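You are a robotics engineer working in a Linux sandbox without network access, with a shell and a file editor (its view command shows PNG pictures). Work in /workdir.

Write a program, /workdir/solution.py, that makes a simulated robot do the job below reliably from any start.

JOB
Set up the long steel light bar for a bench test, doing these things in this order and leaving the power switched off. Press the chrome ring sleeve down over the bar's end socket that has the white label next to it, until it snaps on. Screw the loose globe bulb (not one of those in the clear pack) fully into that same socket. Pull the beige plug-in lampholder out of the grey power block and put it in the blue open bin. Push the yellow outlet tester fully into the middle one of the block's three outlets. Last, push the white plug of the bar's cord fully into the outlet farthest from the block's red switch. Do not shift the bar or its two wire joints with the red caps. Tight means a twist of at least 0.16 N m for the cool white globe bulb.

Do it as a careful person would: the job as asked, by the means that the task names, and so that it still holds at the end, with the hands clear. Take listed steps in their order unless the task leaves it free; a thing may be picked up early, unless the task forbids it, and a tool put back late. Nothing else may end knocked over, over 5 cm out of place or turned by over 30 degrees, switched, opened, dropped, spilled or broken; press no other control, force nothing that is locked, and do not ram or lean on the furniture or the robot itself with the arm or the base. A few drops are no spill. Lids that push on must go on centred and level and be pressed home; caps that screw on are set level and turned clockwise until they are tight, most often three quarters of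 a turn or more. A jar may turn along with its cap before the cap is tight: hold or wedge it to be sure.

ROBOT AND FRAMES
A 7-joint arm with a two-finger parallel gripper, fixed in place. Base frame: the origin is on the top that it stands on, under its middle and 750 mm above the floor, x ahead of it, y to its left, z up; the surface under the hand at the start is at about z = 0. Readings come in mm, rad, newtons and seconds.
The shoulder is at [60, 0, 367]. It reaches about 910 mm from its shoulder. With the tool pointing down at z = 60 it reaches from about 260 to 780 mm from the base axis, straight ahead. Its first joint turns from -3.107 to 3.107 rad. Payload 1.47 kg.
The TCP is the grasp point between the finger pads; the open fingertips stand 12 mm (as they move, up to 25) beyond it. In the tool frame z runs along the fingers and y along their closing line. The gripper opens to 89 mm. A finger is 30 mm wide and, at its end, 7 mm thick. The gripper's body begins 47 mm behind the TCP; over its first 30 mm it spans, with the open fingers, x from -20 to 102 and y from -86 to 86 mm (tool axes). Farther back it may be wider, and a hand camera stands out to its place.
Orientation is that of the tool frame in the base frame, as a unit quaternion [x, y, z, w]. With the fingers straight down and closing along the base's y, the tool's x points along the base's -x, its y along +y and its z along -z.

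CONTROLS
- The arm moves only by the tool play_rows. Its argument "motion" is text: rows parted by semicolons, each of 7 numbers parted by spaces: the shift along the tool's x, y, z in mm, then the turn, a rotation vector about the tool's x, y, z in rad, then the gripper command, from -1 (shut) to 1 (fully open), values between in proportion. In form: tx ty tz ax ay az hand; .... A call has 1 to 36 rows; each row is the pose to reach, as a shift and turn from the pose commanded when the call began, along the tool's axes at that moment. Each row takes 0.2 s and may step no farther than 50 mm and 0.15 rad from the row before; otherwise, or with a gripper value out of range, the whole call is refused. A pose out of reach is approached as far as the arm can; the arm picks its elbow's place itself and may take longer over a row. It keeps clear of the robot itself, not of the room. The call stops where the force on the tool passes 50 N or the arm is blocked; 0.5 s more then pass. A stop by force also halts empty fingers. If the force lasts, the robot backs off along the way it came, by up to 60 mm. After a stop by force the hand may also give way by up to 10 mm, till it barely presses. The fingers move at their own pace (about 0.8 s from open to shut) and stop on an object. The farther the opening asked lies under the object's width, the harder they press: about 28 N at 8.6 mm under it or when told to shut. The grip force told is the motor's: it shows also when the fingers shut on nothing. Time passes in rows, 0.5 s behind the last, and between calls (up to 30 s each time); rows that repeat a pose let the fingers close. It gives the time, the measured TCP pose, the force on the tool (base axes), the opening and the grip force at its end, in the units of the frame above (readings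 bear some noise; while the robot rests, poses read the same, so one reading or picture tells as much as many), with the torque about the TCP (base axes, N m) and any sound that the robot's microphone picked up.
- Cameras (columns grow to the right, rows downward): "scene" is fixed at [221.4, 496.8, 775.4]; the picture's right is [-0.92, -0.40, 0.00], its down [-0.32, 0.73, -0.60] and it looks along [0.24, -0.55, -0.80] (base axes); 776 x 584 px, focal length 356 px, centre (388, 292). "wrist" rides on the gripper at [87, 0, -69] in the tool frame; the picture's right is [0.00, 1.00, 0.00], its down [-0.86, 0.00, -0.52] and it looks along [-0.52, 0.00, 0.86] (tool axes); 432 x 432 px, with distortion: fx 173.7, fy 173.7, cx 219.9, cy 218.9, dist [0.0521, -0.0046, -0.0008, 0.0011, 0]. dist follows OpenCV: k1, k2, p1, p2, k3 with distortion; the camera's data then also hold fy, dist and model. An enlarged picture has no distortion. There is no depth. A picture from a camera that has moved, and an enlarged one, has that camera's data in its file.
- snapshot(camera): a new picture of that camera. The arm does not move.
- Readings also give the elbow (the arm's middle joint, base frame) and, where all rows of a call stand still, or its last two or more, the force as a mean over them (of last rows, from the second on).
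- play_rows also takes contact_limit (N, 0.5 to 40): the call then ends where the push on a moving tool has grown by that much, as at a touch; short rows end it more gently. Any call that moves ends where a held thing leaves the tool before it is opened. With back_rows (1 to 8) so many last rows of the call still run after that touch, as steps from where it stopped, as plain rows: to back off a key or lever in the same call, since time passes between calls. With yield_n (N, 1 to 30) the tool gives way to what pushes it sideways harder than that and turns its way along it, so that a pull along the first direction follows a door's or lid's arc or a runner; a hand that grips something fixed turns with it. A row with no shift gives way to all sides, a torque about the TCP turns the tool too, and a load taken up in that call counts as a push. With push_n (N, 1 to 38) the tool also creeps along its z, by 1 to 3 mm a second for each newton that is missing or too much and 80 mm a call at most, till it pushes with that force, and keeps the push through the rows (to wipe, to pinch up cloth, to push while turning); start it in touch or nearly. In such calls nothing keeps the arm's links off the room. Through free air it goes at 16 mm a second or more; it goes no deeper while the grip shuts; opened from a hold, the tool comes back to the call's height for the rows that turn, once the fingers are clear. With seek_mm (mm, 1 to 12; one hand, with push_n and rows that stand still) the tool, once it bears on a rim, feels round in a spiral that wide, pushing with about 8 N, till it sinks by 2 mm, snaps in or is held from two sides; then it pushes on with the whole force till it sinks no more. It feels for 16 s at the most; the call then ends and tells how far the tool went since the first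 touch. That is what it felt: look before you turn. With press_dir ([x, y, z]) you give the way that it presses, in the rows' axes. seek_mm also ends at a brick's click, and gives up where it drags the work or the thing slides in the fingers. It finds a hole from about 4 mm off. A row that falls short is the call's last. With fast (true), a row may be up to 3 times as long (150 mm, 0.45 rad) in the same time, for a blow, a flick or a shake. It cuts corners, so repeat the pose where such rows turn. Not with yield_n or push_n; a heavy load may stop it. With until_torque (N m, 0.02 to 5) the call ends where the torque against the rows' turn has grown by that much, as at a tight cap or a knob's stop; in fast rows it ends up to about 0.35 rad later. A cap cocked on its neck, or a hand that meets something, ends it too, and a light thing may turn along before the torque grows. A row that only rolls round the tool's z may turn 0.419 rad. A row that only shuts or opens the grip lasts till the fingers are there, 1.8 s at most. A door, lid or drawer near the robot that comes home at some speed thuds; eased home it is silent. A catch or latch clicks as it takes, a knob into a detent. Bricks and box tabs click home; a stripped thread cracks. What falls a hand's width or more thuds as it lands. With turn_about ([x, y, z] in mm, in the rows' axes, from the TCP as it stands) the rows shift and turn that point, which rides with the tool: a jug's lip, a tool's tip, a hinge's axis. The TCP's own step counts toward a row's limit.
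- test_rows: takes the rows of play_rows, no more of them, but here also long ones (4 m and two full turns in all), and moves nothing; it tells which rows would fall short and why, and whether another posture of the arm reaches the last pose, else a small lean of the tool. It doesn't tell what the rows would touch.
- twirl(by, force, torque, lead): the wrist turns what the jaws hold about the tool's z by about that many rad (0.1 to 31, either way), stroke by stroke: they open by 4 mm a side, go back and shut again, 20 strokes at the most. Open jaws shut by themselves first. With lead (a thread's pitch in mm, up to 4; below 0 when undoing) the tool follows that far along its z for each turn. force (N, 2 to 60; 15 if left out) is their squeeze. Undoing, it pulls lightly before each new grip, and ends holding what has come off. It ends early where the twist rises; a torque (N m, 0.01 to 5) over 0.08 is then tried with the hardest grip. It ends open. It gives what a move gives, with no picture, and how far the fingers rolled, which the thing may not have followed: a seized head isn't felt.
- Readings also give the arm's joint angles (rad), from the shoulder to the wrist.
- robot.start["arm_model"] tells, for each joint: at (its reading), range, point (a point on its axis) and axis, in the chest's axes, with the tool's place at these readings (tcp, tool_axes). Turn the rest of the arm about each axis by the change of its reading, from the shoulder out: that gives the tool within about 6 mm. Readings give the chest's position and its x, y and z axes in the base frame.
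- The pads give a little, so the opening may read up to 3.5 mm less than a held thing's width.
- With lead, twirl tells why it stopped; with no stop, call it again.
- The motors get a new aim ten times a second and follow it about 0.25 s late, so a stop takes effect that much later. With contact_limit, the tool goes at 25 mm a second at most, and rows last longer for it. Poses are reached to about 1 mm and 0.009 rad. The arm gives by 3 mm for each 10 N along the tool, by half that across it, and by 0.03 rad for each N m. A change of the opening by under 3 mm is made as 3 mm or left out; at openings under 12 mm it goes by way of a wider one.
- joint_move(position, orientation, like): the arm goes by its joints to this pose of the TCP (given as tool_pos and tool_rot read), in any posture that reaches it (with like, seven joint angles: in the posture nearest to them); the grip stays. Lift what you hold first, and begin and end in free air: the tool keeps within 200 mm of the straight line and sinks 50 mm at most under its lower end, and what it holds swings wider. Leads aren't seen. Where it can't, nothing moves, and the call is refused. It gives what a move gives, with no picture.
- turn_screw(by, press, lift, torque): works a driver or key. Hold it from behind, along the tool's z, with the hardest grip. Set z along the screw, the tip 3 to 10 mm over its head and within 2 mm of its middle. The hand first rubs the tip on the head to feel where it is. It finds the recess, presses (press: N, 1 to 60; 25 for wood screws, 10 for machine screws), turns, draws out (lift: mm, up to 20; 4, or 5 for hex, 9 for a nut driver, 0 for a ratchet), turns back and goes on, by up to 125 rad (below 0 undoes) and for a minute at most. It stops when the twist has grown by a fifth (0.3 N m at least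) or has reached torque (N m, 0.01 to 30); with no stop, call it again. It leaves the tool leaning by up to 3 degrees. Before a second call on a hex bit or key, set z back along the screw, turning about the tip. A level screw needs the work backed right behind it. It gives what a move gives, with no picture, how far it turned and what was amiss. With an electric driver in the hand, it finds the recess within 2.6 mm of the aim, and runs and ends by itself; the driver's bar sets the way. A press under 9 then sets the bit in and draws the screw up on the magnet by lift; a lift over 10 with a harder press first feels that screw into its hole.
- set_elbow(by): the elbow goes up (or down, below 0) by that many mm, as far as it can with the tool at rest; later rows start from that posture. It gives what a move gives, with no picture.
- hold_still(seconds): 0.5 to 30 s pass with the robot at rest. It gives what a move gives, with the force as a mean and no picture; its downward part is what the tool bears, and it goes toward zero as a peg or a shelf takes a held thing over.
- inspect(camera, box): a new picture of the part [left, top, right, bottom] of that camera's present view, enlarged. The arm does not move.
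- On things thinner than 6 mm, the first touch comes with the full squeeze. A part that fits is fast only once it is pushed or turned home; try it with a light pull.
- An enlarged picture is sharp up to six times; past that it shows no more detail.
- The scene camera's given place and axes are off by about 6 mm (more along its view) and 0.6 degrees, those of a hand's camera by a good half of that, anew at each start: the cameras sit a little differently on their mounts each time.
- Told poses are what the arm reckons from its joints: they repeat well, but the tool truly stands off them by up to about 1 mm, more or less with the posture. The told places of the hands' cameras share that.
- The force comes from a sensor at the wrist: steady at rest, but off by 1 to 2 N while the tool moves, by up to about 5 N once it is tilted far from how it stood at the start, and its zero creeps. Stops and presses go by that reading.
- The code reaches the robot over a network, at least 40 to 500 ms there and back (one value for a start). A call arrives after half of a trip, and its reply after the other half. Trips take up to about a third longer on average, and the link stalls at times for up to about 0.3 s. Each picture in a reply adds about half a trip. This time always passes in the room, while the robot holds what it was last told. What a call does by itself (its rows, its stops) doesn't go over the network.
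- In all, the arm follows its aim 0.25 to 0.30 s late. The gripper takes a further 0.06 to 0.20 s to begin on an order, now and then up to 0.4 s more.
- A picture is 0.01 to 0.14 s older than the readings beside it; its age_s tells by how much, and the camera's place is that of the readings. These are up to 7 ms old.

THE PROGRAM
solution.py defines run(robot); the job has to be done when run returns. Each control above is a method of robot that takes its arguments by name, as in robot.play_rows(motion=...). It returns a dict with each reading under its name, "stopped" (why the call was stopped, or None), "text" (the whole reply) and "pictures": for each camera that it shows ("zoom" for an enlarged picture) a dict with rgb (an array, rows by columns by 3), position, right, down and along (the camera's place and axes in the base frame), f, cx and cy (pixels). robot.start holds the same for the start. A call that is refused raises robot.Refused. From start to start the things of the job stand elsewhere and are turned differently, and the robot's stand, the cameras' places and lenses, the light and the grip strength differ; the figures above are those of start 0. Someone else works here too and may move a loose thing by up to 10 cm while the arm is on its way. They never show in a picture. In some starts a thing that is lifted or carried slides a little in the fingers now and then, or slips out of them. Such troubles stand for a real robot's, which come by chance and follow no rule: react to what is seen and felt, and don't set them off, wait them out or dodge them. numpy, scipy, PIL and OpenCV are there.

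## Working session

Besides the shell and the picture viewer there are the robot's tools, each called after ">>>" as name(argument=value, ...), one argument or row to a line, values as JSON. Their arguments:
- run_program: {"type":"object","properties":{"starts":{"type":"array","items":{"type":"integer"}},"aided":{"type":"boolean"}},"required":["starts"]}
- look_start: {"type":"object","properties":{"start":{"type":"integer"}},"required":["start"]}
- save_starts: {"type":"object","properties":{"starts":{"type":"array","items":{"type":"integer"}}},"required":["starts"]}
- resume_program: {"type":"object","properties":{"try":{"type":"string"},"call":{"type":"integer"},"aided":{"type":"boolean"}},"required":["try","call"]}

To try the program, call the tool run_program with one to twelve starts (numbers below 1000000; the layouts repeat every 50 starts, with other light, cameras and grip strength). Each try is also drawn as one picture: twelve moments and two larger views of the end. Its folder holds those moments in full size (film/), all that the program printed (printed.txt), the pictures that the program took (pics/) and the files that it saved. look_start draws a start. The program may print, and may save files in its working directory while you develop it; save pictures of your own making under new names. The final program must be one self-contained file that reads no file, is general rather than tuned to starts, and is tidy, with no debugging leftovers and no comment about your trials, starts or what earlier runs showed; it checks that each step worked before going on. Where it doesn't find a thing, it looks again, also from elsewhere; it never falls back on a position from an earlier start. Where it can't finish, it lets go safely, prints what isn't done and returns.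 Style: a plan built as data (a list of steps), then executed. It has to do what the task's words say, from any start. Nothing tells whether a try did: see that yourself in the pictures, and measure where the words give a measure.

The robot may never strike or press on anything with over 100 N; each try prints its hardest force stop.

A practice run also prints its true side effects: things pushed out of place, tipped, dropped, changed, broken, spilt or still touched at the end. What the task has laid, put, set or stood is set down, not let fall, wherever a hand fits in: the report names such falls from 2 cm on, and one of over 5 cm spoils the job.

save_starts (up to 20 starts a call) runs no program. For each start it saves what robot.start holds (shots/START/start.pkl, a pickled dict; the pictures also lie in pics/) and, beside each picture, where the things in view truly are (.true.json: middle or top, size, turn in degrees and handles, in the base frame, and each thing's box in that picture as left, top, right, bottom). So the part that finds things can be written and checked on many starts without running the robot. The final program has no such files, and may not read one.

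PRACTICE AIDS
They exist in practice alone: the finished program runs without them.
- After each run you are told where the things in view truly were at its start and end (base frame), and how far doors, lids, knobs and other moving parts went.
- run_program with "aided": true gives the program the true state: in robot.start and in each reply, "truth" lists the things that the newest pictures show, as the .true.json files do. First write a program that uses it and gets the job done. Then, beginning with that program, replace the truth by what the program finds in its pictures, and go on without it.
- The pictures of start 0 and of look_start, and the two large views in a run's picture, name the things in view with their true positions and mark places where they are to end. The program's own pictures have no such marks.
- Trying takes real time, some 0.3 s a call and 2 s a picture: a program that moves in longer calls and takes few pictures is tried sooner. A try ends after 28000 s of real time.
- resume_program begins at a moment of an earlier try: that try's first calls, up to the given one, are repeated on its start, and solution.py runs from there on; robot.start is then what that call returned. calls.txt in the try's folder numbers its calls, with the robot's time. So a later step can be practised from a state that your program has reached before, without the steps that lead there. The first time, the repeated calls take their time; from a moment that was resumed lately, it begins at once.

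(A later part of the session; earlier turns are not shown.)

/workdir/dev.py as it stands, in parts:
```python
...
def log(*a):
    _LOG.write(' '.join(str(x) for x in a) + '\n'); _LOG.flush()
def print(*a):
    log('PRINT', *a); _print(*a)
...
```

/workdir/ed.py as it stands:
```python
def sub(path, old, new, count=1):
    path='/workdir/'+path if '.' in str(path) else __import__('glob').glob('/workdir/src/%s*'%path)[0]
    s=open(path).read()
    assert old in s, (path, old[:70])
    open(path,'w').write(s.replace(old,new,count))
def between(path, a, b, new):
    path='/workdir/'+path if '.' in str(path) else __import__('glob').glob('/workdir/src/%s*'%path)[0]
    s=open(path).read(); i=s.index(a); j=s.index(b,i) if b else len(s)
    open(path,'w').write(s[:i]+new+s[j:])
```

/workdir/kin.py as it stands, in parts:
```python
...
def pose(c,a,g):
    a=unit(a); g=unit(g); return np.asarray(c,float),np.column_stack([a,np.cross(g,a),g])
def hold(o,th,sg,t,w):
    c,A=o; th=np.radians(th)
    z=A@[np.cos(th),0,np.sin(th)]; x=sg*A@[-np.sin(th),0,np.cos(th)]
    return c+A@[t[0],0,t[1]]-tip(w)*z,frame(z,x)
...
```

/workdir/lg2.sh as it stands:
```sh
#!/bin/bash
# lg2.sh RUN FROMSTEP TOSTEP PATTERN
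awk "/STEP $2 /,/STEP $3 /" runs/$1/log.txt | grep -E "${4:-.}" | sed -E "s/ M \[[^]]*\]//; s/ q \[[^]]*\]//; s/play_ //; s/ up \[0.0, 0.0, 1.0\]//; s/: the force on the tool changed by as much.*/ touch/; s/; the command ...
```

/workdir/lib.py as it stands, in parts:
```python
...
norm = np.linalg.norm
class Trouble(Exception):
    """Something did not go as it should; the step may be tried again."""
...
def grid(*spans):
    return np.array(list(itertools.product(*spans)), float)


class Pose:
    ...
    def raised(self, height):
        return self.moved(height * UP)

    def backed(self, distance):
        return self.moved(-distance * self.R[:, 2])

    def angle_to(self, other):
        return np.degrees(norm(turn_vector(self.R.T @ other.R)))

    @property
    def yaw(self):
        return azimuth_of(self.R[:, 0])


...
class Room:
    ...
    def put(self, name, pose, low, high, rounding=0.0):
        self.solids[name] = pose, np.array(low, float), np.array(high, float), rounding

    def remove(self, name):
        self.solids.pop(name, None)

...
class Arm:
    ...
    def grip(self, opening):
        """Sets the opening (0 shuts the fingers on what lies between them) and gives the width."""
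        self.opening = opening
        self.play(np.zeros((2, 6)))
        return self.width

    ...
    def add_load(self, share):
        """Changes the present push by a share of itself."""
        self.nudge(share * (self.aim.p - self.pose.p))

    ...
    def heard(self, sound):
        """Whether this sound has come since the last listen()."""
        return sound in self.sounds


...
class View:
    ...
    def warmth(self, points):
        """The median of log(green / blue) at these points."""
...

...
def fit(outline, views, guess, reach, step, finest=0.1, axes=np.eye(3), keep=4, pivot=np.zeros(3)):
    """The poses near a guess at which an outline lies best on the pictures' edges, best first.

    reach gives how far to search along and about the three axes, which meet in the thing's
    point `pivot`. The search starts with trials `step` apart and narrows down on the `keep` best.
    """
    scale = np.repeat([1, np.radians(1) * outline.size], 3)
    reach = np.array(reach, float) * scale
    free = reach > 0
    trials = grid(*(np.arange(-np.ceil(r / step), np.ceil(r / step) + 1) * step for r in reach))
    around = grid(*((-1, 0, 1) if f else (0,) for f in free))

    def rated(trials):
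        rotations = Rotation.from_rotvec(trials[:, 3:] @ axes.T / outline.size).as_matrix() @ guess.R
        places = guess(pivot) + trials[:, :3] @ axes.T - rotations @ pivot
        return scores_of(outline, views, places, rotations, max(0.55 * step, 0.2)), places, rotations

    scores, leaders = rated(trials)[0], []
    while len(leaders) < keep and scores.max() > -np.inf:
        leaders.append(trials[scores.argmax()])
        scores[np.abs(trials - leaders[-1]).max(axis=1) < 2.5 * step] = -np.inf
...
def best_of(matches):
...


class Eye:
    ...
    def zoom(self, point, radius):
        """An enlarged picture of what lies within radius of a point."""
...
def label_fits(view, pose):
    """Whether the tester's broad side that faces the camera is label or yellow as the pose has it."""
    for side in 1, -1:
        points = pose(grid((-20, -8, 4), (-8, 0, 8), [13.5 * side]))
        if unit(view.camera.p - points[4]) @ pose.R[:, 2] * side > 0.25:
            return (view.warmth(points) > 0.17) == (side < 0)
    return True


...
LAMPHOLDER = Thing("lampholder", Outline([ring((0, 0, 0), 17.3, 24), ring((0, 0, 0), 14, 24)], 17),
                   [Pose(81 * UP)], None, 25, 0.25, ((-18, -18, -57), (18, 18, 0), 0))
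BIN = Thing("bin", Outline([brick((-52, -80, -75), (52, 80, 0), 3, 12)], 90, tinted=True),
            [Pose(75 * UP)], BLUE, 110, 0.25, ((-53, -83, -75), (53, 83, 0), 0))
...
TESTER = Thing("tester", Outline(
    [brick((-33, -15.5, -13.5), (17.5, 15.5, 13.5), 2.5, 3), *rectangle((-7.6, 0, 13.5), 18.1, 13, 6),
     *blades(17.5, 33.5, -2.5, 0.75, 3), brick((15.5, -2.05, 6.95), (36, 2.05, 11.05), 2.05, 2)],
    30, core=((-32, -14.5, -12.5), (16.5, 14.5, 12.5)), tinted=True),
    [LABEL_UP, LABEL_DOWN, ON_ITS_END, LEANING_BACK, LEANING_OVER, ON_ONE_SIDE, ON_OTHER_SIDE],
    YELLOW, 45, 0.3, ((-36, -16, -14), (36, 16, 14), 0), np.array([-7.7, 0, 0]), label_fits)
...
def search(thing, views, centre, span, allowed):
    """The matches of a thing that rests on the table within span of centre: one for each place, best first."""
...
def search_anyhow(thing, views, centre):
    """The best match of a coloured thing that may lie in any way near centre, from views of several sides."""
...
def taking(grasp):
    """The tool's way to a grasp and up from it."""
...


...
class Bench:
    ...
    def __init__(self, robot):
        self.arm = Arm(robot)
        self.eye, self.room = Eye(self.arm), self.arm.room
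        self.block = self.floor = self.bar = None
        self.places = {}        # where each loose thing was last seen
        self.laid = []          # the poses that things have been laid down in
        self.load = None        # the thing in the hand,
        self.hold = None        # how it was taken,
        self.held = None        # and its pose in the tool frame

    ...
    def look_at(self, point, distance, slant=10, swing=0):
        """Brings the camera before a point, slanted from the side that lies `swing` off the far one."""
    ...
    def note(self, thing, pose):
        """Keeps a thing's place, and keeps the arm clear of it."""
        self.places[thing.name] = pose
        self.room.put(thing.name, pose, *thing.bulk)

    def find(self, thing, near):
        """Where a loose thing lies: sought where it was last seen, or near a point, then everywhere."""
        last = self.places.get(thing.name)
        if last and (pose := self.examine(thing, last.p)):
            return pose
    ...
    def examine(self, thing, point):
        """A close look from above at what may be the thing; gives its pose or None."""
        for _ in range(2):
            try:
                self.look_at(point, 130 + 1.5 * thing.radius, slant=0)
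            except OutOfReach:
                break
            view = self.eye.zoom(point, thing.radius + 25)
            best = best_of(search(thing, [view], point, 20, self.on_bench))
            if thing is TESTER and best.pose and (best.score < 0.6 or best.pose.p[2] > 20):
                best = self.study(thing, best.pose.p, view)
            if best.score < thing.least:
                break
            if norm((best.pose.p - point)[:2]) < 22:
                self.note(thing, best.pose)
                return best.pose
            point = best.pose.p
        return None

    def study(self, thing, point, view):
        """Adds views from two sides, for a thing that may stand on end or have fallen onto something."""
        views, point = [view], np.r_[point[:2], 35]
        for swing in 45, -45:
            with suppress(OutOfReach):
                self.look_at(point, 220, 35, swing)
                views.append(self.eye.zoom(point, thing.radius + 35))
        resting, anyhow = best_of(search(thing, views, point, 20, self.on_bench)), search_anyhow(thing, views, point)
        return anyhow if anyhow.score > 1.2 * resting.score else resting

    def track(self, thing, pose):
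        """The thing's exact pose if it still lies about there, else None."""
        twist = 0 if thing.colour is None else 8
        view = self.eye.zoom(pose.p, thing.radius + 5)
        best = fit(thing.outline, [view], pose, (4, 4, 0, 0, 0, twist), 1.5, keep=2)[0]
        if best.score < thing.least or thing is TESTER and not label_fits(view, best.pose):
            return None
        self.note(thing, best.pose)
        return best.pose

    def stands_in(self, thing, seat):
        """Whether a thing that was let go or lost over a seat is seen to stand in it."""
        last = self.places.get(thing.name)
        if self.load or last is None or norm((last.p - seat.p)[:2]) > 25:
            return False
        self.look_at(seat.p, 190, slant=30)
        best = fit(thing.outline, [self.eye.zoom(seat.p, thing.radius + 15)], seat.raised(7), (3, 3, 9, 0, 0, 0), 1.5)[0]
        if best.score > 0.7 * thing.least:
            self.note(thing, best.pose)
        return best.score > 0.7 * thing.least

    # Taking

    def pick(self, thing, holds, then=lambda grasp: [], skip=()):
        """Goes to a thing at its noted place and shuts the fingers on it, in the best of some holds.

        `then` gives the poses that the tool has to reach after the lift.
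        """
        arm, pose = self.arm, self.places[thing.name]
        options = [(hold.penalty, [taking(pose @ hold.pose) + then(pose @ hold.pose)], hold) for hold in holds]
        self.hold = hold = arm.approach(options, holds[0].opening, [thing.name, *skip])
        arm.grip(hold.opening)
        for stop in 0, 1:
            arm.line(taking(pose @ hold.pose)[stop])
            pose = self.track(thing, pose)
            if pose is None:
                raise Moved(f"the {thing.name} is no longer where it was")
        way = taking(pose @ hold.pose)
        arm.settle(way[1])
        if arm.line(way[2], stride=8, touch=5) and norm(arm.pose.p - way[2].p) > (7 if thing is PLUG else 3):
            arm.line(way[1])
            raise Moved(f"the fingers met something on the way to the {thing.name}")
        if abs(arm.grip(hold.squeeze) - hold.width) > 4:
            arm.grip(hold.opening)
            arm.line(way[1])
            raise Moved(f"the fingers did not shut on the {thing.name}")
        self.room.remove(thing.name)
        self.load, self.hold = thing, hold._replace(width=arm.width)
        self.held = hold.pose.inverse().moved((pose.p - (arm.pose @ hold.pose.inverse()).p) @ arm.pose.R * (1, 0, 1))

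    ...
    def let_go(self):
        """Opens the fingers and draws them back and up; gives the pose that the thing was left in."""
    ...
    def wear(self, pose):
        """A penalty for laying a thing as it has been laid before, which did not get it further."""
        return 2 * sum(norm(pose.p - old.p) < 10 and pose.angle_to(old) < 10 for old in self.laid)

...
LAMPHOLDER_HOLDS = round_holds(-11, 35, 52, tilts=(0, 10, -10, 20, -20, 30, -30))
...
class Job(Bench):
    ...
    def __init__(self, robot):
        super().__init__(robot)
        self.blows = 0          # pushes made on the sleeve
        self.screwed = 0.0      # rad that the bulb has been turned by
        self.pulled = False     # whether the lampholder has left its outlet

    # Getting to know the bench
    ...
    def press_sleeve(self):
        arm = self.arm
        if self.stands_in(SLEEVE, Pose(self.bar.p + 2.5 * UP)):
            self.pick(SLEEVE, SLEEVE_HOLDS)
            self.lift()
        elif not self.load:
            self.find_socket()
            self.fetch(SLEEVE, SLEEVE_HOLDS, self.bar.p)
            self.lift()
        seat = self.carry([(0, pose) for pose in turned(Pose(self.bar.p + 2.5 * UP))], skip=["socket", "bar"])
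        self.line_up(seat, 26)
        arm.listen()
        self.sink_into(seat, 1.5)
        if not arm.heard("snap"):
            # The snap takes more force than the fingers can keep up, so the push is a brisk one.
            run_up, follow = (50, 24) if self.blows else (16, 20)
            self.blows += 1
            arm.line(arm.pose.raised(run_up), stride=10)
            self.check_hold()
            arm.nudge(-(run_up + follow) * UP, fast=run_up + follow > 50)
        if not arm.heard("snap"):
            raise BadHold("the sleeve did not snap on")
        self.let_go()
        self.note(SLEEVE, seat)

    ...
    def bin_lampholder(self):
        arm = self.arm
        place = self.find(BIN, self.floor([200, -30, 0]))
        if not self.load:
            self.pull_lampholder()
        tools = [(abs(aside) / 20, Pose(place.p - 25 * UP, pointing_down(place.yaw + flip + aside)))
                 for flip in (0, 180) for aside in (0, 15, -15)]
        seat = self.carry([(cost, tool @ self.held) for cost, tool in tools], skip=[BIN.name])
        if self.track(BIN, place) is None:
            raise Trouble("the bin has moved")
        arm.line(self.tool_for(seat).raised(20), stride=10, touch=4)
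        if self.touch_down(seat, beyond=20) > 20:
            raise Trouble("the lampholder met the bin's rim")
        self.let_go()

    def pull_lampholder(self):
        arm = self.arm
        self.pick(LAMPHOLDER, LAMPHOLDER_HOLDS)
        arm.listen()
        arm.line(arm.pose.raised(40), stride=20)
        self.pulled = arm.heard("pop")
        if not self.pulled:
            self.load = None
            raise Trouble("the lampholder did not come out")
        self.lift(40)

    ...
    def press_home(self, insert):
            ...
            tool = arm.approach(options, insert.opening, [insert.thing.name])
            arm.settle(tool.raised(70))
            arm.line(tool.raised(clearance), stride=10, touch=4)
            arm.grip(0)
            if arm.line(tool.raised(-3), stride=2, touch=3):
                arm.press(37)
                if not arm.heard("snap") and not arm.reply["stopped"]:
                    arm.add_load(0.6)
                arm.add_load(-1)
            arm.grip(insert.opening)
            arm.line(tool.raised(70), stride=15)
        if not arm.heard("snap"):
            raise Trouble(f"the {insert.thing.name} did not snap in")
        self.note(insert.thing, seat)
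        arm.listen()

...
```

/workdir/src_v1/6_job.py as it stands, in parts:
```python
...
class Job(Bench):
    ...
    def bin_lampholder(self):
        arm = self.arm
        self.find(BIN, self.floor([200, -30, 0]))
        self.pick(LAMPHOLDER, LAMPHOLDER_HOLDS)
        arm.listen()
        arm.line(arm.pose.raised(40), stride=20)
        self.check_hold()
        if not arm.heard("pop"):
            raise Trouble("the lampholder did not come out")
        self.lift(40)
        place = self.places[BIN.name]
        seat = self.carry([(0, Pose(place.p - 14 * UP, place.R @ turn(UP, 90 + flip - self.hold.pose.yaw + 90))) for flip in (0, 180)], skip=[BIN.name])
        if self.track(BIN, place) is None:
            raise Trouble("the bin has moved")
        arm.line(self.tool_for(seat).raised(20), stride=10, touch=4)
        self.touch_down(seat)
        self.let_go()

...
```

>>> run_program(
  starts=[11,12,15,26],
  aided=true,
)

```text
start 11: the program ran to its end; ended at 3381 s after 1032 calls; force stops 0; side effects: outlet tester was not pressed home; picture: runs/073_start11/film.png
truly, at the start (base frame, mm): fourth lampholder middle [279.0, 253.0, 17.0], turned to 0.0 degrees (shut -2.0, open 2.0); plug-in lampholder middle [240.0, -245.0, 53.0], turned -90.0 degrees; parts bin top [445.0, -287.0, 4.0], turned -3.0 degrees; outlet tester middle [328.0, -41.0, 14.0], turned -107.0 degrees; middle bench outlet middle [240.0, -195.0, 31.0], turned -90.0 degrees; extension cord plug middle [71.0, 370.0, 8.0], turned -91.0 degrees; left bench outlet middle [240.0, -145.0, 31.0], turned -90.0 degrees; parts bin middle [445.0, -287.0, 38.0], turned -3.0 degrees; voltage pen middle [335.0, -200.0, 9.0], turned 99.0 degrees; battery cap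 middle [325.0, -127.0, 10.0], turned 99.0 degrees; test button middle [250.0, -284.0, 42.0], slid to -0.0 (shut 0.0, open 3.0); parts dish middle [590.0, -155.0, 21.0], turned -90.0 degrees; reset button middle [230.0, -284.0, 42.0], slid to -0.0 (shut 0.0, open 3.0); power block switch middle [240.0, -342.0, 44.0], turned to -12.0 degrees (shut -12.0, open 12.0); cool white globe bulb middle [440.0, 100.0, 50.0], turned -90.0 degrees; cross screwdriver middle [345.0, -425.0, 15.0], turned -84.0 degrees
truly, at the end (base frame, mm): fourth lampholder middle [282.0, 256.0, 17.0], turned to -0.2 degrees (shut -2.0, open 2.0); plug-in lampholder middle [446.0, -278.0, 33.0], turned -33.0 degrees; parts bin top [445.0, -287.0, 4.0], turned -3.0 degrees; outlet tester middle [392.0, -181.0, 35.0], turned -140.0 degrees; middle bench outlet middle [240.0, -195.0, 31.0], turned -90.0 degrees; extension cord plug middle [71.0, 370.0, 8.0], turned -91.0 degrees; left bench outlet middle [240.0, -145.0, 31.0], turned -90.0 degrees; voltage pen button middle [338.0, -214.0, 20.0], slid to -0.0 (shut 0.0, open 2.0); voltage pen middle [336.0, -200.0, 9.0], turned 21.0 degrees; battery cap middle [325.0, -127.0, 10.0], turned 45.0 degrees; parts bin middle [445.0, -287.0, 38.0], turned -3.0 degrees; test button middle [250.0, -284.0, 42.0], slid to -0.0 (shut 0.0, open 3.0); reset button middle [230.0, -284.0, 42.0], slid to -0.0 (shut 0.0, open 3.0); insulation offcut middle [572.0, -170.0, 16.0], turned 108.0 degrees; insulation offcut middle [580.0, -140.0, 16.0], turned 108.0 degrees; power block switch middle [240.0, -342.0, 44.0], turned to -12.0 degrees (shut -12.0, open 12.0)
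truly, parts that move: fourth lampholder turns from -2 (shut) to 2 (open) degrees: 0 at the start, -0.2 to 0 on the way, -0.2 at the end; test button slides from 0 (shut) to 3 (open) mm: -0 at the start, -0 to -0 on the way, -0 at the end; reset button slides from 0 (shut) to 3 (open) mm: -0 at the start, -0 to -0 on the way, -0 at the end; power block switch turns from -12 (shut) to 12 (open) degrees: -12 at the start, -12 to -12 on the way, -12 at the end; dimmer knob turns from -135 (shut) to 135 (open) degrees: 135 at the start, 135 to 135 on the way, 135 at the end; third lampholder turns from -2 (shut) to 2 (open) degrees: 0 at the start, 0 to 0 on the way, -0 at the end; voltage pen button slides from 0 (shut) to 2 (open) mm: -0 at the start, -0 to -0 on the way, -0 at the end
t was.
Looking again: the tester is no longer where it was.
Looking again: the tester is no longer where it was.
Looking again: the tester is no longer where it was.
Looking again: the tester is no longer where it was.
Looking again: the tester is no longer where it was.
Looking again: the tester is no longer where it was.
Looking again: the tester is no longer where it was.
Looking again: the tester is no longer where it was.
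While trying to push the tester into the middle outlet: the tester could not be taken in the right hold.
Looking again: the tester is no longer where it was.
Looking again: the tester is no longer where it was.
Looking again: the tester is no longer where it was.
Looking again: the tester is no longer where it was.
Looking again: the tester is no longer where it was.
Looking again: the tester is no longer where it was.
Looking again: the tester is no longer where it was.
Looking again: the tester is no longer where it was.
Looking again: the tester is no longer where it was.
While trying to push the tester into the middle outlet: the tester could not be taken in the right hold.
Looking again: the tester is no longer where it was.
Looking again: the tester is no longer where it was.
Looking again: the tester is no longer where it was.
Looking again: the tester is no longer where it was.
Looking again: the tester is no longer where it was.
Looking again: the tester is no longer where it was.
Looking again: the tester is no longer where it was.
Looking again: the tester is no longer where it was.
Looking again: the tester is no longer where it was.
While trying to push the tester into the middle outlet: the tester could not be taken in the right hold.
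Looking again: the tester is no longer where it was.
Looking again: the tester is no longer where it was.
Looking again: the tester is no longer where it was.
Looking again: the tester is no longer where it was.
Looking again: the tester is no longer where it was.
Looking again: the tester is no longer where it was.
Looking again: the tester is no longer where it was.
Looking again: the tester is no longer where it was.
Looking again: the tester is no longer where it was.
While trying to push the tester into the middle outlet: the tester could not be taken in the right hold.
Not done: push the tester into the middle outlet; bring the plug across the bar; pay out slack cord; draw the cord halfway; pay out more cord; push the plug into the outlet farthest from the switch; take the hand away

start 12: the program ran to its end; ended at 1385 s after 692 calls; force stops 1, the hardest at 50 N; side effects: none; picture: runs/073_start12/film.png
truly, at the start (base frame, mm): fourth lampholder middle [279.0, 603.0, 17.0], turned to 0.0 degrees (shut -2.0, open 2.0); plug-in lampholder middle [240.0, 105.0, 53.0], turned -90.0 degrees; parts bin top [439.0, 210.0, 4.0], turned -179.0 degrees; outlet tester middle [329.0, 309.0, 14.0], turned -107.0 degrees; middle bench outlet middle [240.0, 155.0, 31.0], turned -90.0 degrees; extension cord plug middle [71.0, 720.0, 8.0], turned -91.0 degrees; left bench outlet middle [240.0, 205.0, 31.0], turned -90.0 degrees; extension cord middle [169.0, 652.0, 5.0]
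truly, at the end (base frame, mm): plug-in lampholder middle [450.0, 248.0, 22.0], turned 66.0 degrees; parts bin top [445.0, 210.0, 4.0], turned -178.0 degrees; outlet tester middle [236.0, 155.0, 59.0], turned -90.0 degrees; middle bench outlet middle [240.0, 155.0, 31.0], turned -90.0 degrees; extension cord plug middle [71.0, 720.0, 8.0], turned -90.0 degrees; left bench outlet middle [240.0, 205.0, 31.0], turned -90.0 degrees; reset button middle [230.0, 66.0, 42.0], slid to -0.0 (shut 0.0, open 3.0); test button middle [250.0, 66.0, 42.0], slid to -0.0 (shut 0.0, open 3.0); power block switch middle [240.0, 8.0, 44.0], turned to -12.0 degrees (shut -12.0, open 12.0); voltage pen middle [367.0, 159.0, 9.0], turned 103.0 degrees; battery cap middle [362.0, 233.0, 10.0], turned 100.0 degrees; dimmer knob middle [240.0, -63.0, 47.0], turned to 135.0 degrees (shut -135.0, open 135.0); parts bin middle [445.0, 210.0, 38.0], turned -178.0 degrees; cross screwdriver middle [345.0, -75.0, 15.0], turned -84.0 degrees; pliers middle [183.0, -99.0, 8.0], turned 88.0 degrees; insulating tape middle [250.0, -172.0, 10.0], turned -90.0 degrees
truly, parts that move: fourth lampholder turns from -2 (shut) to 2 (open) degrees: 0 at the start, -0.2 to 0 on the way, -0.2 at the end; reset button slides from 0 (shut) to 3 (open) mm: -0 at the start, -0 to -0 on the way, -0 at the end; power block switch turns from -12 (shut) to 12 (open) degrees: -12 at the start, -12 to -12 on the way, -12 at the end; dimmer knob turns from -135 (shut) to 135 (open) degrees: 135 at the start, 135 to 135 on the way, 135 at the end; test button slides from 0 (shut) to 3 (open) mm: -0 at the start, -0 to -0 on the way, -0 at the end; glass cleaner trigger turns from 0 (shut) to 20 (open) degrees: -0 at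 the start, -0 to -0 on the way, -0 at the end; voltage pen button slides from 0 (shut) to 2 (open) mm: -0 at the start, -0 to 0.5 on the way, -0 at the end; third lampholder turns from -2 (shut) to 2 (open) degrees: 0 at the start, 0 to 0 on the way, 0 at the end
While trying to push the tester into the middle outlet: the tester slipped out of the fingers.
While trying to push the tester into the middle outlet: the tester slipped out of the fingers.
While trying to push the tester into the middle outlet: the tester slipped out of the fingers.
While trying to push the tester into the middle outlet: the tester slipped out of the fingers.
While trying to push the tester into the middle outlet: the tester slipped out of the fingers.
The job is done.

start 15: the program ran to its end; ended at 1603 s after 696 calls; force stops 0; side effects: none; picture: runs/073_start15/film.png
truly, at the start (base frame, mm): fourth lampholder middle [279.0, 203.0, 17.0], turned to 0.0 degrees (shut -2.0, open 2.0); plug-in lampholder middle [240.0, -295.0, 53.0], turned -90.0 degrees; parts bin top [463.0, -402.0, 4.0], turned 7.0 degrees; outlet tester middle [328.0, -91.0, 14.0], turned -107.0 degrees; middle bench outlet middle [240.0, -245.0, 31.0], turned -90.0 degrees; extension cord plug middle [71.0, 320.0, 8.0], turned -91.0 degrees; left bench outlet middle [240.0, -195.0, 31.0], turned -90.0 degrees; cool white globe bulb middle [440.0, 50.0, 50.0], turned -90.0 degrees; battery cap middle [324.0, -177.0, 10.0], turned 99.0 degrees; parts dish middle [590.0, -205.0, 21.0], turned -90.0 degrees; voltage pen middle [335.0, -250.0, 9.0], turned 99.0 degrees; voltage pen button middle [338.0, -264.0, 20.0], slid to -0.0 (shut 0.0, open 2.0); mounting crossbar middle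 [375.0, 209.0, 1.0], turned -111.0 degrees; chrome socket sleeve middle [448.0, 277.0, 11.0], turned -90.0 degrees; packed mirror middle [623.0, 357.0, 280.0], turned -90.0 degrees; parts bin middle [463.0, -402.0, 38.0], turned 7.0 degrees
truly, at the end (base frame, mm): plug-in lampholder middle [464.0, -410.0, 33.0], turned -23.0 degrees; outlet tester middle [237.0, -245.0, 59.0], turned -90.0 degrees; middle bench outlet middle [240.0, -245.0, 31.0], turned -90.0 degrees; extension cord plug middle [71.0, 320.0, 8.0], turned -91.0 degrees; left bench outlet middle [240.0, -195.0, 31.0], turned -90.0 degrees; reset button middle [230.0, -334.0, 42.0], slid to -0.0 (shut 0.0, open 3.0); test button middle [250.0, -334.0, 42.0], slid to -0.0 (shut 0.0, open 3.0); power block switch middle [240.0, -392.0, 44.0], turned to -12.0 degrees (shut -12.0, open 12.0); voltage pen button middle [362.0, -261.0, 20.0], slid to -0.0 (shut 0.0, open 2.0); voltage pen middle [363.0, -247.0, 9.0], turned 97.0 degrees; battery cap middle [366.0, -173.0, 10.0], turned 92.0 degrees; dimmer knob middle [240.0, -463.0, 47.0], turned to 135.0 degrees (shut -135.0, open 135.0); cross screwdriver middle [345.0, -475.0, 15.0], turned -84.0 degrees; parts bin middle [463.0, -402.0, 38.0], turned 7.0 degrees; pliers middle [183.0, -499.0, 8.0], turned 88.0 degrees; insulating tape middle [250.0, -572.0, 10.0], turned -90.0 degrees
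truly, parts that move: fourth lampholder turns from -2 (shut) to 2 (open) degrees: 0 at the start, -0.1 to 0 on the way, -0.1 at the end; voltage pen button slides from 0 (shut) to 2 (open) mm: -0 at the start, -0 to -0 on the way, -0 at the end; power block switch turns from -12 (shut) to 12 (open) degrees: -12 at the start, -12 to -12 on the way, -12 at the end; dimmer knob turns from -135 (shut) to 135 (open) degrees: 135 at the start, 135 to 135 on the way, 135 at the end; glass cleaner trigger turns from 0 (shut) to 20 (open) degrees: -0 at the start, -0 to -0 on the way, -0 at the end; test button slides from 0 (shut) to 3 (open) mm: -0 at the start, -0 to -0 on the way, -0 at the end; reset button slides from 0 (shut) to 3 (open) mm: -0 at the start, -0 to -0 on the way, -0 at the end; third lampholder turns from -2 (shut) to 2 (open) degrees: 0 at the start, 0 to 0 on the way, -0 at the end
While trying to press the sleeve onto the labelled socket: the sleeve did not snap on.
While trying to push the tester into the middle outlet: the tester slipped out of the fingers.
While trying to push the tester into the middle outlet: the tester slipped out of the fingers.
While trying to push the tester into the middle outlet: the tester slipped out of the fingers.
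The job is done.

start 26: the program ran to its end; ended at 1232 s after 616 calls; force stops 0; side effects: none; picture: runs/073_start26/film.png
truly, at the start (base frame, mm): fourth lampholder middle [229.0, 203.0, 17.0], turned to 0.0 degrees (shut -2.0, open 2.0); plug-in lampholder middle [190.0, -295.0, 53.0], turned -90.0 degrees; parts bin top [433.0, -462.0, 4.0], turned -175.0 degrees; outlet tester middle [278.0, -91.0, 14.0], turned -107.0 degrees; middle bench outlet middle [190.0, -245.0, 31.0], turned -90.0 degrees; extension cord plug middle [21.0, 320.0, 8.0], turned -91.0 degrees; left bench outlet middle [190.0, -195.0, 31.0], turned -90.0 degrees; parts dish middle [540.0, -205.0, 21.0], turned -90.0 degrees; cool white globe bulb middle [390.0, 50.0, 50.0], turned -90.0 degrees; voltage pen button middle [288.0, -264.0, 20.0], slid to -0.0 (shut 0.0, open 2.0); battery cap middle [274.0, -177.0, 10.0], turned 99.0 degrees; voltage pen middle [285.0, -250.0, 9.0], turned 99.0 degrees; torch middle [434.0, -456.0, 702.0], turned -90.0 degrees
truly, at the end (base frame, mm): fourth lampholder middle [229.0, 206.0, 17.0], turned to -0.1 degrees (shut -2.0, open 2.0); plug-in lampholder middle [435.0, -464.0, 33.0], turned -23.0 degrees; parts bin top [433.0, -462.0, 4.0], turned -175.0 degrees; outlet tester middle [186.0, -245.0, 59.0], turned -90.0 degrees; middle bench outlet middle [190.0, -245.0, 31.0], turned -90.0 degrees; extension cord plug middle [21.0, 320.0, 8.0], turned -91.0 degrees; left bench outlet middle [190.0, -195.0, 31.0], turned -90.0 degrees; reset button middle [180.0, -334.0, 42.0], slid to -0.0 (shut 0.0, open 3.0); test button middle [200.0, -334.0, 42.0], slid to -0.0 (shut 0.0, open 3.0); voltage pen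 button middle [303.0, -265.0, 20.0], slid to -0.0 (shut 0.0, open 2.0); power block switch middle [190.0, -392.0, 44.0], turned to -12.0 degrees (shut -12.0, open 12.0); voltage pen middle [304.0, -250.0, 9.0], turned 90.0 degrees; battery cap middle [308.0, -177.0, 10.0], turned 88.0 degrees; dimmer knob middle [190.0, -463.0, 47.0], turned to 135.0 degrees (shut -135.0, open 135.0); cross screwdriver middle [295.0, -475.0, 15.0], turned -84.0 degrees; pliers middle [133.0, -499.0, 8.0], turned 88.0 degrees
truly, parts that move: fourth lampholder turns from -2 (shut) to 2 (open) degrees: 0 at the start, -0.1 to 0.1 on the way, -0.1 at the end; voltage pen button slides from 0 (shut) to 2 (open) mm: -0 at the start, -0 to -0 on the way, -0 at the end; power block switch turns from -12 (shut) to 12 (open) degrees: -12 at the start, -12 to -12 on the way, -12 at the end; test button slides from 0 (shut) to 3 (open) mm: -0 at the start, -0 to -0 on the way, -0 at the end; reset button slides from 0 (shut) to 3 (open) mm: -0 at the start, -0 to -0 on the way, -0 at the end; dimmer knob turns from -135 (shut) to 135 (open) degrees: 135 at the start, 135 to 135 on the way, 135 at the end; third lampholder turns from -2 (shut) to 2 (open) degrees: 0 at the start, 0 to 0 on the way, -0 at the end; desk lamp shade turns from 0 (shut) to 30 (open) degrees: -0 at the start, -0 to -0 on the way, -0 at the end
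While trying to push the tester into the middle outlet: the tester slipped out of the fingers.
While trying to push the tester into the middle outlet: the tester slipped out of the fingers.
While trying to push the tester into the middle outlet: the tester slipped out of the fingers.
While trying to push the tester into the middle outlet: the tester slipped out of the fingers.
While trying to push the tester into the middle outlet: the tester did not snap in.
While trying to push the tester into the middle outlet: the tester did not snap in.
While trying to push the tester into the middle outlet: the tester slipped out of the fingers.
The job is done.
```

```bash
cd /workdir && ls runs | tail -5 && W=165 ./lg2.sh 073_start11 7 8 | awk '/NOTE drop/{p=1} p' | grep -E "SEE|PRINT|NOTE|pic " | tail -n +1 | awk '/Looking again/{n++} n<3' | tail -24
```

```text
072_start6
073_start11
073_start12
073_start15
073_start26
#274 pic 47 plug_in>make_ready>find>examine>study>zoom
#277 pic 48 plug_in>make_ready>find>examine>study>zoom
 SEE TESTER 0.35 [ 393. -182.4 37. ] yaw -48 up [0.97, 0, 0.26] TRUE [([392, -181, 35], -140, 165)]
 SEE TESTER 0.43 [ 392.4 -181.8 36. ] yaw -47 up [0.98, 0.01, -0.22] TRUE [([392, -181, 35], -140, 165)]
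#280 pic 49 plug_in>make_ready>take_up>pick>track>zoom
 SEE TESTER 0.30 [ 392. -181.7 36. ] yaw -45 up [0.98, 0.01, -0.22] TRUE [([392, -181, 35], -140, 165)]
PRINT Looking again: the tester is no longer where it was.
#283 pic 50 plug_in>make_ready>find>examine>zoom
 SEE TESTER 0.45 [ 393.3 -182.5 37. ] yaw -51 up [0.97, 0, -0.26] TRUE [([392, -181, 35], -140, 165)]
#286 pic 51 plug_in>make_ready>find>examine>study>zoom
#289 pic 52 plug_in>make_ready>find>examine>study>zoom
 SEE TESTER 0.36 [ 393. -182. 37.] yaw -49 up [0.97, 0, 0.26] TRUE [([392, -181, 35], -140, 165)]
 SEE TESTER 0.44 [ 392.8 -182. 35.9] yaw -51 up [0.97, 0.01, 0.24] TRUE [([392, -181, 35], -140, 165)]
#292 pic 53 plug_in>make_ready>take_up>pick>track>zoom
 SEE TESTER 0.23 [ 391.9 -180.3 35.9] yaw -40 up [0.97, 0.01, 0.24] TRUE [([392, -181, 35], -140, 165)]
PRINT Looking again: the tester is no longer where it was.
#295 pic 54 plug_in>make_ready>find>examine>zoom
 SEE TESTER 0.46 [ 392.9 -182.3 37. ] yaw -50 up [0.97, 0, -0.26] TRUE [([392, -181, 35], -140, 165)]
#298 pic 55 plug_in>make_ready>find>examine>study>zoom
#301 pic 56 plug_in>make_ready>find>examine>study>zoom
 SEE TESTER 0.37 [ 393. -182.1 37. ] yaw -49 up [0.97, 0, 0.26] TRUE [([392, -181, 35], -140, 165)]
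 SEE TESTER 0.44 [ 392.8 -181.8 36.1] yaw -51 up [0.97, 0.01, 0.24] TRUE [([392, -181, 35], -140, 165)]
#304 pic 57 plug_in>make_ready>take_up>pick>track>zoom
 SEE TESTER 0.26 [ 388.5 -176.7 37. ] yaw -50 up [0.97, 0, 0.26] TRUE [([392, -181, 35], -140, 165)]
```

```bash
cd /workdir && W=165 ./lg2.sh 073_start26 7 8 | grep -vE "travel t|slow|press>nudge" | grep -B14 -A9 -m1 "did not snap" | cut -c1-160
```

```text
NOTE drop at [ 3.1 9.1 -35.5]
#484 plug_in>_sio2>grip t975 [ 202.3 -235.1 130.3] F [1.1 0.1 1.3] w 50.0 
#485 plug_in>_sio2>grip t977 [ 202.3 -235.1 130.2] F [1.4 0.2 0.8] w 0.0 
PRINT While trying to push the tester into the middle outlet: the tester slipped out of the fingers.
#486 recover>line t978 [ 202.1 -234.7 169.9] F [ 1. -0.2 0.4] w 0.0 
#487 plug_in>stands_in>look_at>grip t980 [ 202. -234.6 169.7] F [1. 0. 0.5] w 60.0 
#489 pic 83 plug_in>stands_in>zoom
 SEE TESTER 0.29 [ 195.2 -239.4 66.7] yaw 0 up [-1, 0, 0] TRUE [([358, -232, 35], -100, 165)]
#490 plug_in>press_home>grip t983 [ 192.3 -251.7 151.2] F [ 0.4 -0.6 -0.8] w 0.0 
#492 plug_in>press_home>line t988 [ 186.7 -243.7 130.7] F [ 0.6 -0.8 -0.4] w 0.0 
#493 plug_in>press_home>grip t989 [ 186.8 -243.9 131. ] F [ 0.7 -0.4 -0.7] w 0.0 
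#494 plug_in>press_home>line t991 [ 187.1 -244.4 114.7] F [ 0.6 -0.6 -0.5] w 0.0 
#495 plug_in>press_home>grip t992 [ 187.1 -244.4 114.7] F [ 0.8 -0.6 -0.8] w 0.0 
#496 plug_in>press_home>line t994 [ 186.7 -244.6 187.7] F [ 0.4 -0.5 -1. ] w 0.0 
PRINT While trying to push the tester into the middle outlet: the tester did not snap in.
#497 recover>line t995 [ 186.8 -244.8 187.8] F [ 0.6 -0.5 -0.9] w 0.0 
#498 plug_in>stands_in>look_at>grip t997 [ 186.8 -244.7 187.7] F [ 0.6 -0.7 -0.8] w 60.4 
#500 pic 84 plug_in>stands_in>zoom
 SEE TESTER 0.27 [ 195.1 -239.2 65.6] yaw 0 up [-1, 0, 0] TRUE [([358, -232, 35], -100, 165)]
#501 plug_in>press_home>grip t1000 [ 192.1 -252.1 150.7] F [ 0.6 -0.4 -0.9] w 0.0 
#503 plug_in>press_home>line t1005 [ 187. -244.1 129.7] F [ 0.5 -0.6 -0.9] w 0.0 
#504 plug_in>press_home>grip t1006 [ 187.1 -244.3 129.9] F [ 0.3 -0.5 -0.8] w 0.0 
#505 plug_in>press_home>line t1008 [ 187.2 -244.6 114.5] F [ 0.6 -0.6 -0.7] w 0.0 
#506 plug_in>press_home>grip t1009 [ 187.2 -244.6 114.7] F [ 0.5 -0.4 -0.7] w 0.0 
```

```bash
cd /workdir && python sp.py 073_start11 50,51,52,53,49 5 340; cp v/s.png v/a.png; python sp.py 073_start11 50,51,52,53,49 5 340 raw; python -c "
import cv2,numpy as np
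cv2.imwrite('v/s.png',np.vstack([cv2.imread('v/a.png'),cv2.imread('v/s.png')]))"; ls -la --time-style=full-iso runs/073_start11/log.txt runs/072_start6/log.txt runs/071_start1/log.txt runs/073_start26/log.txt; grep CPU runs/073*/log.txt
```

```text
-rw-r--r-- 1 agent agent  42500 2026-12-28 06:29:35.955339198 +0000 runs/071_start1/log.txt
-rw-r--r-- 1 agent agent 385928 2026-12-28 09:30:01.855734876 +0000 runs/072_start6/log.txt
-rw-r--r-- 1 agent agent 195359 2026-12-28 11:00:36.316277852 +0000 runs/073_start11/log.txt
-rw-r--r-- 1 agent agent 109100 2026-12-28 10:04:17.175809996 +0000 runs/073_start26/log.txt
runs/073_start11/log.txt:CPU 2581.132426417
runs/073_start12/log.txt:CPU 462.231035194
runs/073_start15/log.txt:CPU 474.375255079
runs/073_start26/log.txt:CPU 470.54048285
```

View /workdir/v/s.png

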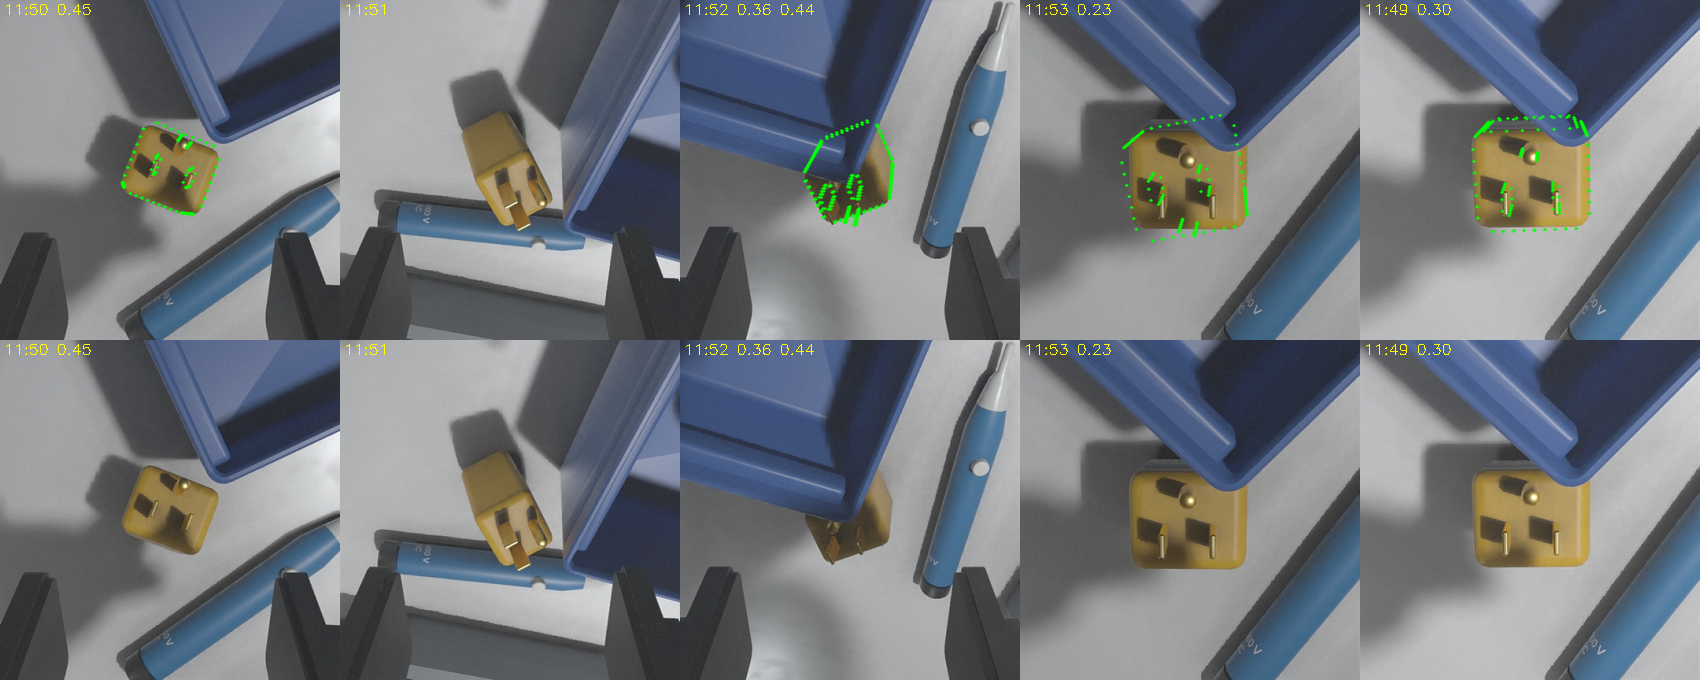

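```bash
cd /workdir && grep -l "did not come out" runs/*/log.txt | wc -l; grep -l "pull_lampholder" runs/*/log.txt | wc -l; python - <<'E'
import glob,re,collections
lo=collections.defaultdict(list)
for f in glob.glob('runs/0[567]*/log.txt'):
    L=open(f).read().split('\n')
    for i,l in enumerate(L):
        if 'pic' in l and ('track' in l or 'stands_in' in l):
            for m in L[i+1:i+3]:
                g=re.match(r'\s+SEE (\w+) ([\d.-]+) \[(.*?)\].*TRUE \[\(\[(.*?)\]',m)
                if g:
                    p=[float(v) for v in g[3].split()]; t=[float(v) for v in g[4].split(',')]
                    e=((p[0]-t[0])**2+(p[1]-t[1])**2)**.5
                    lo[g[1],'track' if 'track' in l else 'stands',e>7].append(float(g[2]))
for k,v in sorted(lo.items()):
    v.sort(); print(k,len(v),'low',v[:6],'high',v[-6:])
E
```

```text
0
41
('BIN', 'track', False) 41 low [0.33, 0.34, 0.34, 0.35, 0.35, 0.35] high [0.41, 0.42, 0.42, 0.43, 0.43, 0.44]
('BIN', 'track', True) 1 low [0.33] high [0.33]
('BULB', 'track', False) 78 low [0.39, 0.4, 0.41, 0.41, 0.41, 0.42] high [0.62, 0.63, 0.63, 0.66, 0.7, 0.79]
('LAMPHOLDER', 'track', False) 87 low [0.22, 0.41, 0.44, 0.44, 0.45, 0.45] high [0.64, 0.64, 0.64, 0.64, 0.65, 0.65]
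('PLUG', 'track', False) 216 low [0.27, 0.28, 0.29, 0.3, 0.3, 0.3] high [0.53, 0.53, 0.53, 0.53, 0.54, 0.56]
('SLEEVE', 'track', False) 96 low [0.41, 0.41, 0.43, 0.44, 0.44, 0.44] high [0.61, 0.61, 0.61, 0.61, 0.62, 0.62]
('TESTER', 'stands', False) 17 low [0.47, 0.47, 0.48, 0.48, 0.49, 0.5] high [0.55, 0.56, 0.56, 0.56, 0.59, 0.69]
('TESTER', 'stands', True) 8 low [0.06, 0.08, 0.17, 0.18, 0.18, 0.2] high [0.17, 0.18, 0.18, 0.2, 0.27, 0.29]
('TESTER', 'track', False) 980 low [0.11, 0.13, 0.14, 0.2, 0.2, 0.2] high [0.83, 0.83, 0.83, 0.83, 0.84, 0.85]
('TESTER', 'track', True) 89 low [0.02, 0.02, 0.05, 0.05, 0.07, 0.08] high [0.44, 0.45, 0.46, 0.46, 0.56, 0.58]
```

```bash
cd /workdir && python - <<'E'
from ed import *
sub(1,'''    @property
    def yaw(self):''','''    def is_like(self, other):
        return norm(self.p - other.p) < 10 and self.angle_to(other) < 10

    @property
    def yaw(self):''')
sub(3,'''    around = grid(*((-1, 0, 1) if f else (0,) for f in free))
''','''    around = grid(*((-1, 0, 1) if f else (0,) for f in free))
    around = around[np.count_nonzero(around, axis=1) <= 3]
''')
sub(4,'''    """Whether the tester's broad side that faces the camera is label or yellow as the pose has it."""''','''    """Whether the tester's broad side that faces the camera is label or yellow as the pose has it, or hidden by blue."""''')
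sub(4,'''            return (view.warmth(points) > 0.17) == (side < 0)
''','''            warmth = view.warmth(points)
            return warmth < -0.2 or (warmth > 0.17) == (side < 0)
''')
sub(5,'''            if thing is TESTER and best.pose and (best.score < 0.6 or best.pose.p[2] > 20):
''','''            if thing is TESTER and best.score > thing.least and (best.score < 0.6 or best.pose.p[2] > 20):
''')
sub(5,'''        resting, anyhow = best_of(search(thing, views, point, 20, self.on_bench)), search_anyhow(thing, views, point)
        return anyhow if anyhow.score > 1.2 * resting.score else resting
''','''        resting = best_of(search(thing, views, point, 20, self.on_bench))
        if resting.score > 0.5:
            return resting
        anyhow = search_anyhow(thing, views, point)
        return anyhow if anyhow.score > 1.2 * resting.score else resting
''')
sub(5,'''    def track(self, thing, pose):
        """The thing's exact pose if it still lies about there, else None."""''','''    def track(self, thing, pose, share=0.75):
        """The thing's exact pose if it still lies about there, by a share of its least score; else None."""''')
sub(5,"if best.score < thing.least or thing is TESTER and not label_fits(view, best.pose):","if best.score < share * thing.least or thing is TESTER and not label_fits(view, best.pose):")
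sub(6,"if self.track(BIN, place) is None:","if self.track(BIN, place, share=1) is None:")
between(5,"        self.look_at(seat.p, 190, slant=30)","    # Taking",'''        self.look_at(seat.p, 190, slant=30)
        view = self.eye.zoom(seat.p, thing.radius + 15)
        best = fit(thing.outline, [view], seat.raised(7), (3, 3, 9, 0, 0, 0), 1.5)[0]
        if best.score < (1.2 if thing is TESTER else 0.7) * thing.least:
            return False
        self.note(thing, best.pose)
        return True

''')
sub(5,'''        options = [(hold.penalty, [taking(pose @ hold.pose) + then(pose @ hold.pose)], hold) for hold in holds]
''','''        options = [(hold.penalty, [taking(pose @ hold.pose) + then(pose @ hold.pose)], hold) for hold in holds
                   if sum(map((pose @ hold.pose).is_like, self.missed)) < 2]
''')
sub(5,'''        arm.grip(hold.opening)
        for stop in 0, 1:''','''        self.missed = [*self.missed[-11:], pose @ hold.pose]
        arm.grip(hold.opening)
        for stop in 0, 1:''')
sub(5,'''        self.room.remove(thing.name)
        self.load, self.hold''','''        self.missed.clear()
        self.room.remove(thing.name)
        self.load, self.hold''')
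sub(5,'''        self.load = None        # the thing in the hand,''','''        self.missed = []        # the grasps that have failed since the last good one
        self.load = None        # the thing in the hand,''')
sub(5,"return 2 * sum(norm(pose.p - old.p) < 10 and pose.angle_to(old) < 10 for old in self.laid)","return 2 * sum(map(pose.is_like, self.laid))")
sub(5,'''        self.room.put(thing.name, pose, *thing.bulk)
''','''        self.room.put(thing.name, pose, *thing.bulk)

    def forget(self, thing):
        del self.places[thing.name]
        self.room.remove(thing.name)
''')
sub(6,'''                arm.add_load(-1)
            arm.grip(insert.opening)''','''                arm.add_load(-1)
            else:
                self.forget(insert.thing)
            arm.grip(insert.opening)''')
sub(6,'''        self.blows = 0          # pushes made on the sleeve
        self.screwed = 0.0      # rad that the bulb has been turned by
        self.pulled = False     # whether the lampholder has left its outlet
''','''        self.blows = 0          # pushes made on the sleeve
        self.screwed = 0.0      # rad that the bulb has been turned by
''')
sub(6,'''        self.pulled = arm.heard("pop")
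        if not self.pulled:
            self.load = None
            raise Trouble("the lampholder did not come out")
''','''        if not arm.heard("pop"):
            self.let_go()
            self.note(LAMPHOLDER, place)
            raise Trouble("the lampholder did not come out")
''')
sub(6,'''        arm = self.arm
        self.pick(LAMPHOLDER, LAMPHOLDER_HOLDS)
''','''        arm, place = self.arm, self.places[LAMPHOLDER.name]
        self.pick(LAMPHOLDER, LAMPHOLDER_HOLDS)
''')
E
grep -n "pulled" src/*; grep -h -A3 "pull_lampholder>pick>grip" runs/073_start1[25]/log.txt runs/068_start[29]/log.txt | grep -E "pull_lampholder>line" | cut -c1-230; grep -B8 -A6 "SEE LAMPHOLDER 0.22" runs/0[567]*/log.txt | cut -c1-170 | head -20
```

```text
#151 play_ bin_lampholder>pull_lampholder>line t244 [239.6 105.1 110. ] F [-0.3 -0.1 -0.5] M [0.0, -0.03, -0.01] w 35.4 q [0.49, -0.21, 0.03, 3.02, 0.07, 0.5, 0.1] ['heard: pop']
#182 play_ bin_lampholder>pull_lampholder>line t345 [ 240.3 -295.2  110.1] F [ 0.2  0.  -0.1] M [0.0, 0.04, 0.01] w 35.1 q [-0.99, 0.1, -0.03, 2.7, -0.0, 0.35, 0.03] ['heard: pop']
#175 play_ bin_lampholder>pull_lampholder>line t258 [239.7 104.9 110.8] F [ 0.1  0.2 -0.1] M [-0.05, 0.0, 0.0] w 35.1 q [0.5, -0.21, 0.01, 3.02, 0.07, 0.51, 0.1] ['heard: pop']
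#133 play_ bin_lampholder>pull_lampholder>line t216 [ 189.9 -244.8  109.8] F [ 0.  -0.5 -0.2] M [0.08, 0.0, 0.02] w 35.2 q [-1.03, -0.08, -0.06, 2.93, -0.02, 0.28, -0.03] ['heard: pop']
runs/052_start2/log.txt-#188 pic 36 bin_lampholder>find>examine>zoom
runs/052_start2/log.txt-   SEE BIN 0.54 [424.8 158.7  75. ] yaw -2 up [0.0, 0.0, 1.0] TRUE [([423.0, 158.0, 38.0], 178.0, 0)]
runs/052_start2/log.txt-#189 joint bin_lampholder>pick>travel t287 [416.2 193.1 287.4] F [-1.3  0.7 -1.2] M [-0.05, -0.25, -0.1] w 35.1 q [0.13, -0.48, 0.35, 2.81, -1.21,
runs/052_start2/log.txt-#190 joint bin_lampholder>pick>travel t288 [389.1 216.  253.9] F [-1.   0.5 -0.8] M [-0.02, -0.17, -0.08] w 35.1 q [-0.11, -0.41, 0.54, 2.77, -1.6
runs/052_start2/log.txt-#191 joint bin_lampholder>pick>travel t290 [320.1 187.2 200. ] F [-0.8  0.2 -0.4] M [-0.01, -0.11, -0.04] w 35.1 q [-0.55, -0.41, 0.9, 2.73, -2.09
runs/052_start2/log.txt-#192 joint bin_lampholder>pick>travel t291 [240.5 104.2 179.6] F [ 0.2 -0.2  0. ] M [0.04, 0.04, -0.01] w 35.1 q [-1.01, -0.53, 1.22, 2.7, -2.4, -
runs/052_start2/log.txt-#193 play_ bin_lampholder>pick>grip t293 [240.6 104.2 179.6] F [0.1 0.1 0. ] M [-0.01, 0.01, -0.01] w 51.9 q [-1.01, -0.53, 1.22, 2.7, -2.4, -0.78
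runs/052_start2/log.txt-#194 pic 37 bin_lampholder>pick>track>zoom
runs/052_start2/log.txt:   SEE LAMPHOLDER 0.22 [238.2 104.5  81. ] yaw 0 up [0.0, 0.0, 1.0] TRUE [([240.0, 104.0, 69.0], -90.0, 0)]
runs/052_start2/log.txt-PRINT While trying to move the lampholder from the block to the bin: the lampholder is no longer where it was.
runs/052_start2/log.txt-#195 play_ recover>line t294 [240.5 104.  179.6] F [-0.2  0.2  0.1] M [-0.03, -0.04, 0.0] w 51.9 q [-1.02, -0.55, 1.23, 2.71, -2.38, -0.79, 2.71] 
runs/052_start2/log.txt-PRINT While clearing up: there is no free way for the arm.
runs/052_start2/log.txt-PRINT While trying to move the lampholder from the block to the bin: there is no way to look at it.
runs/052_start2/log.txt-#196 play_ recover>line t296 [240.6 104.2 179.6] F [0.  0.3 0. ] M [-0.04, 0.0, -0.01] w 51.9 q [-1.02, -0.55, 1.23, 2.71, -2.38, -0.79, 2.71] 
runs/052_start2/log.txt-PRINT While clearing up: there is no free way for the arm.
```

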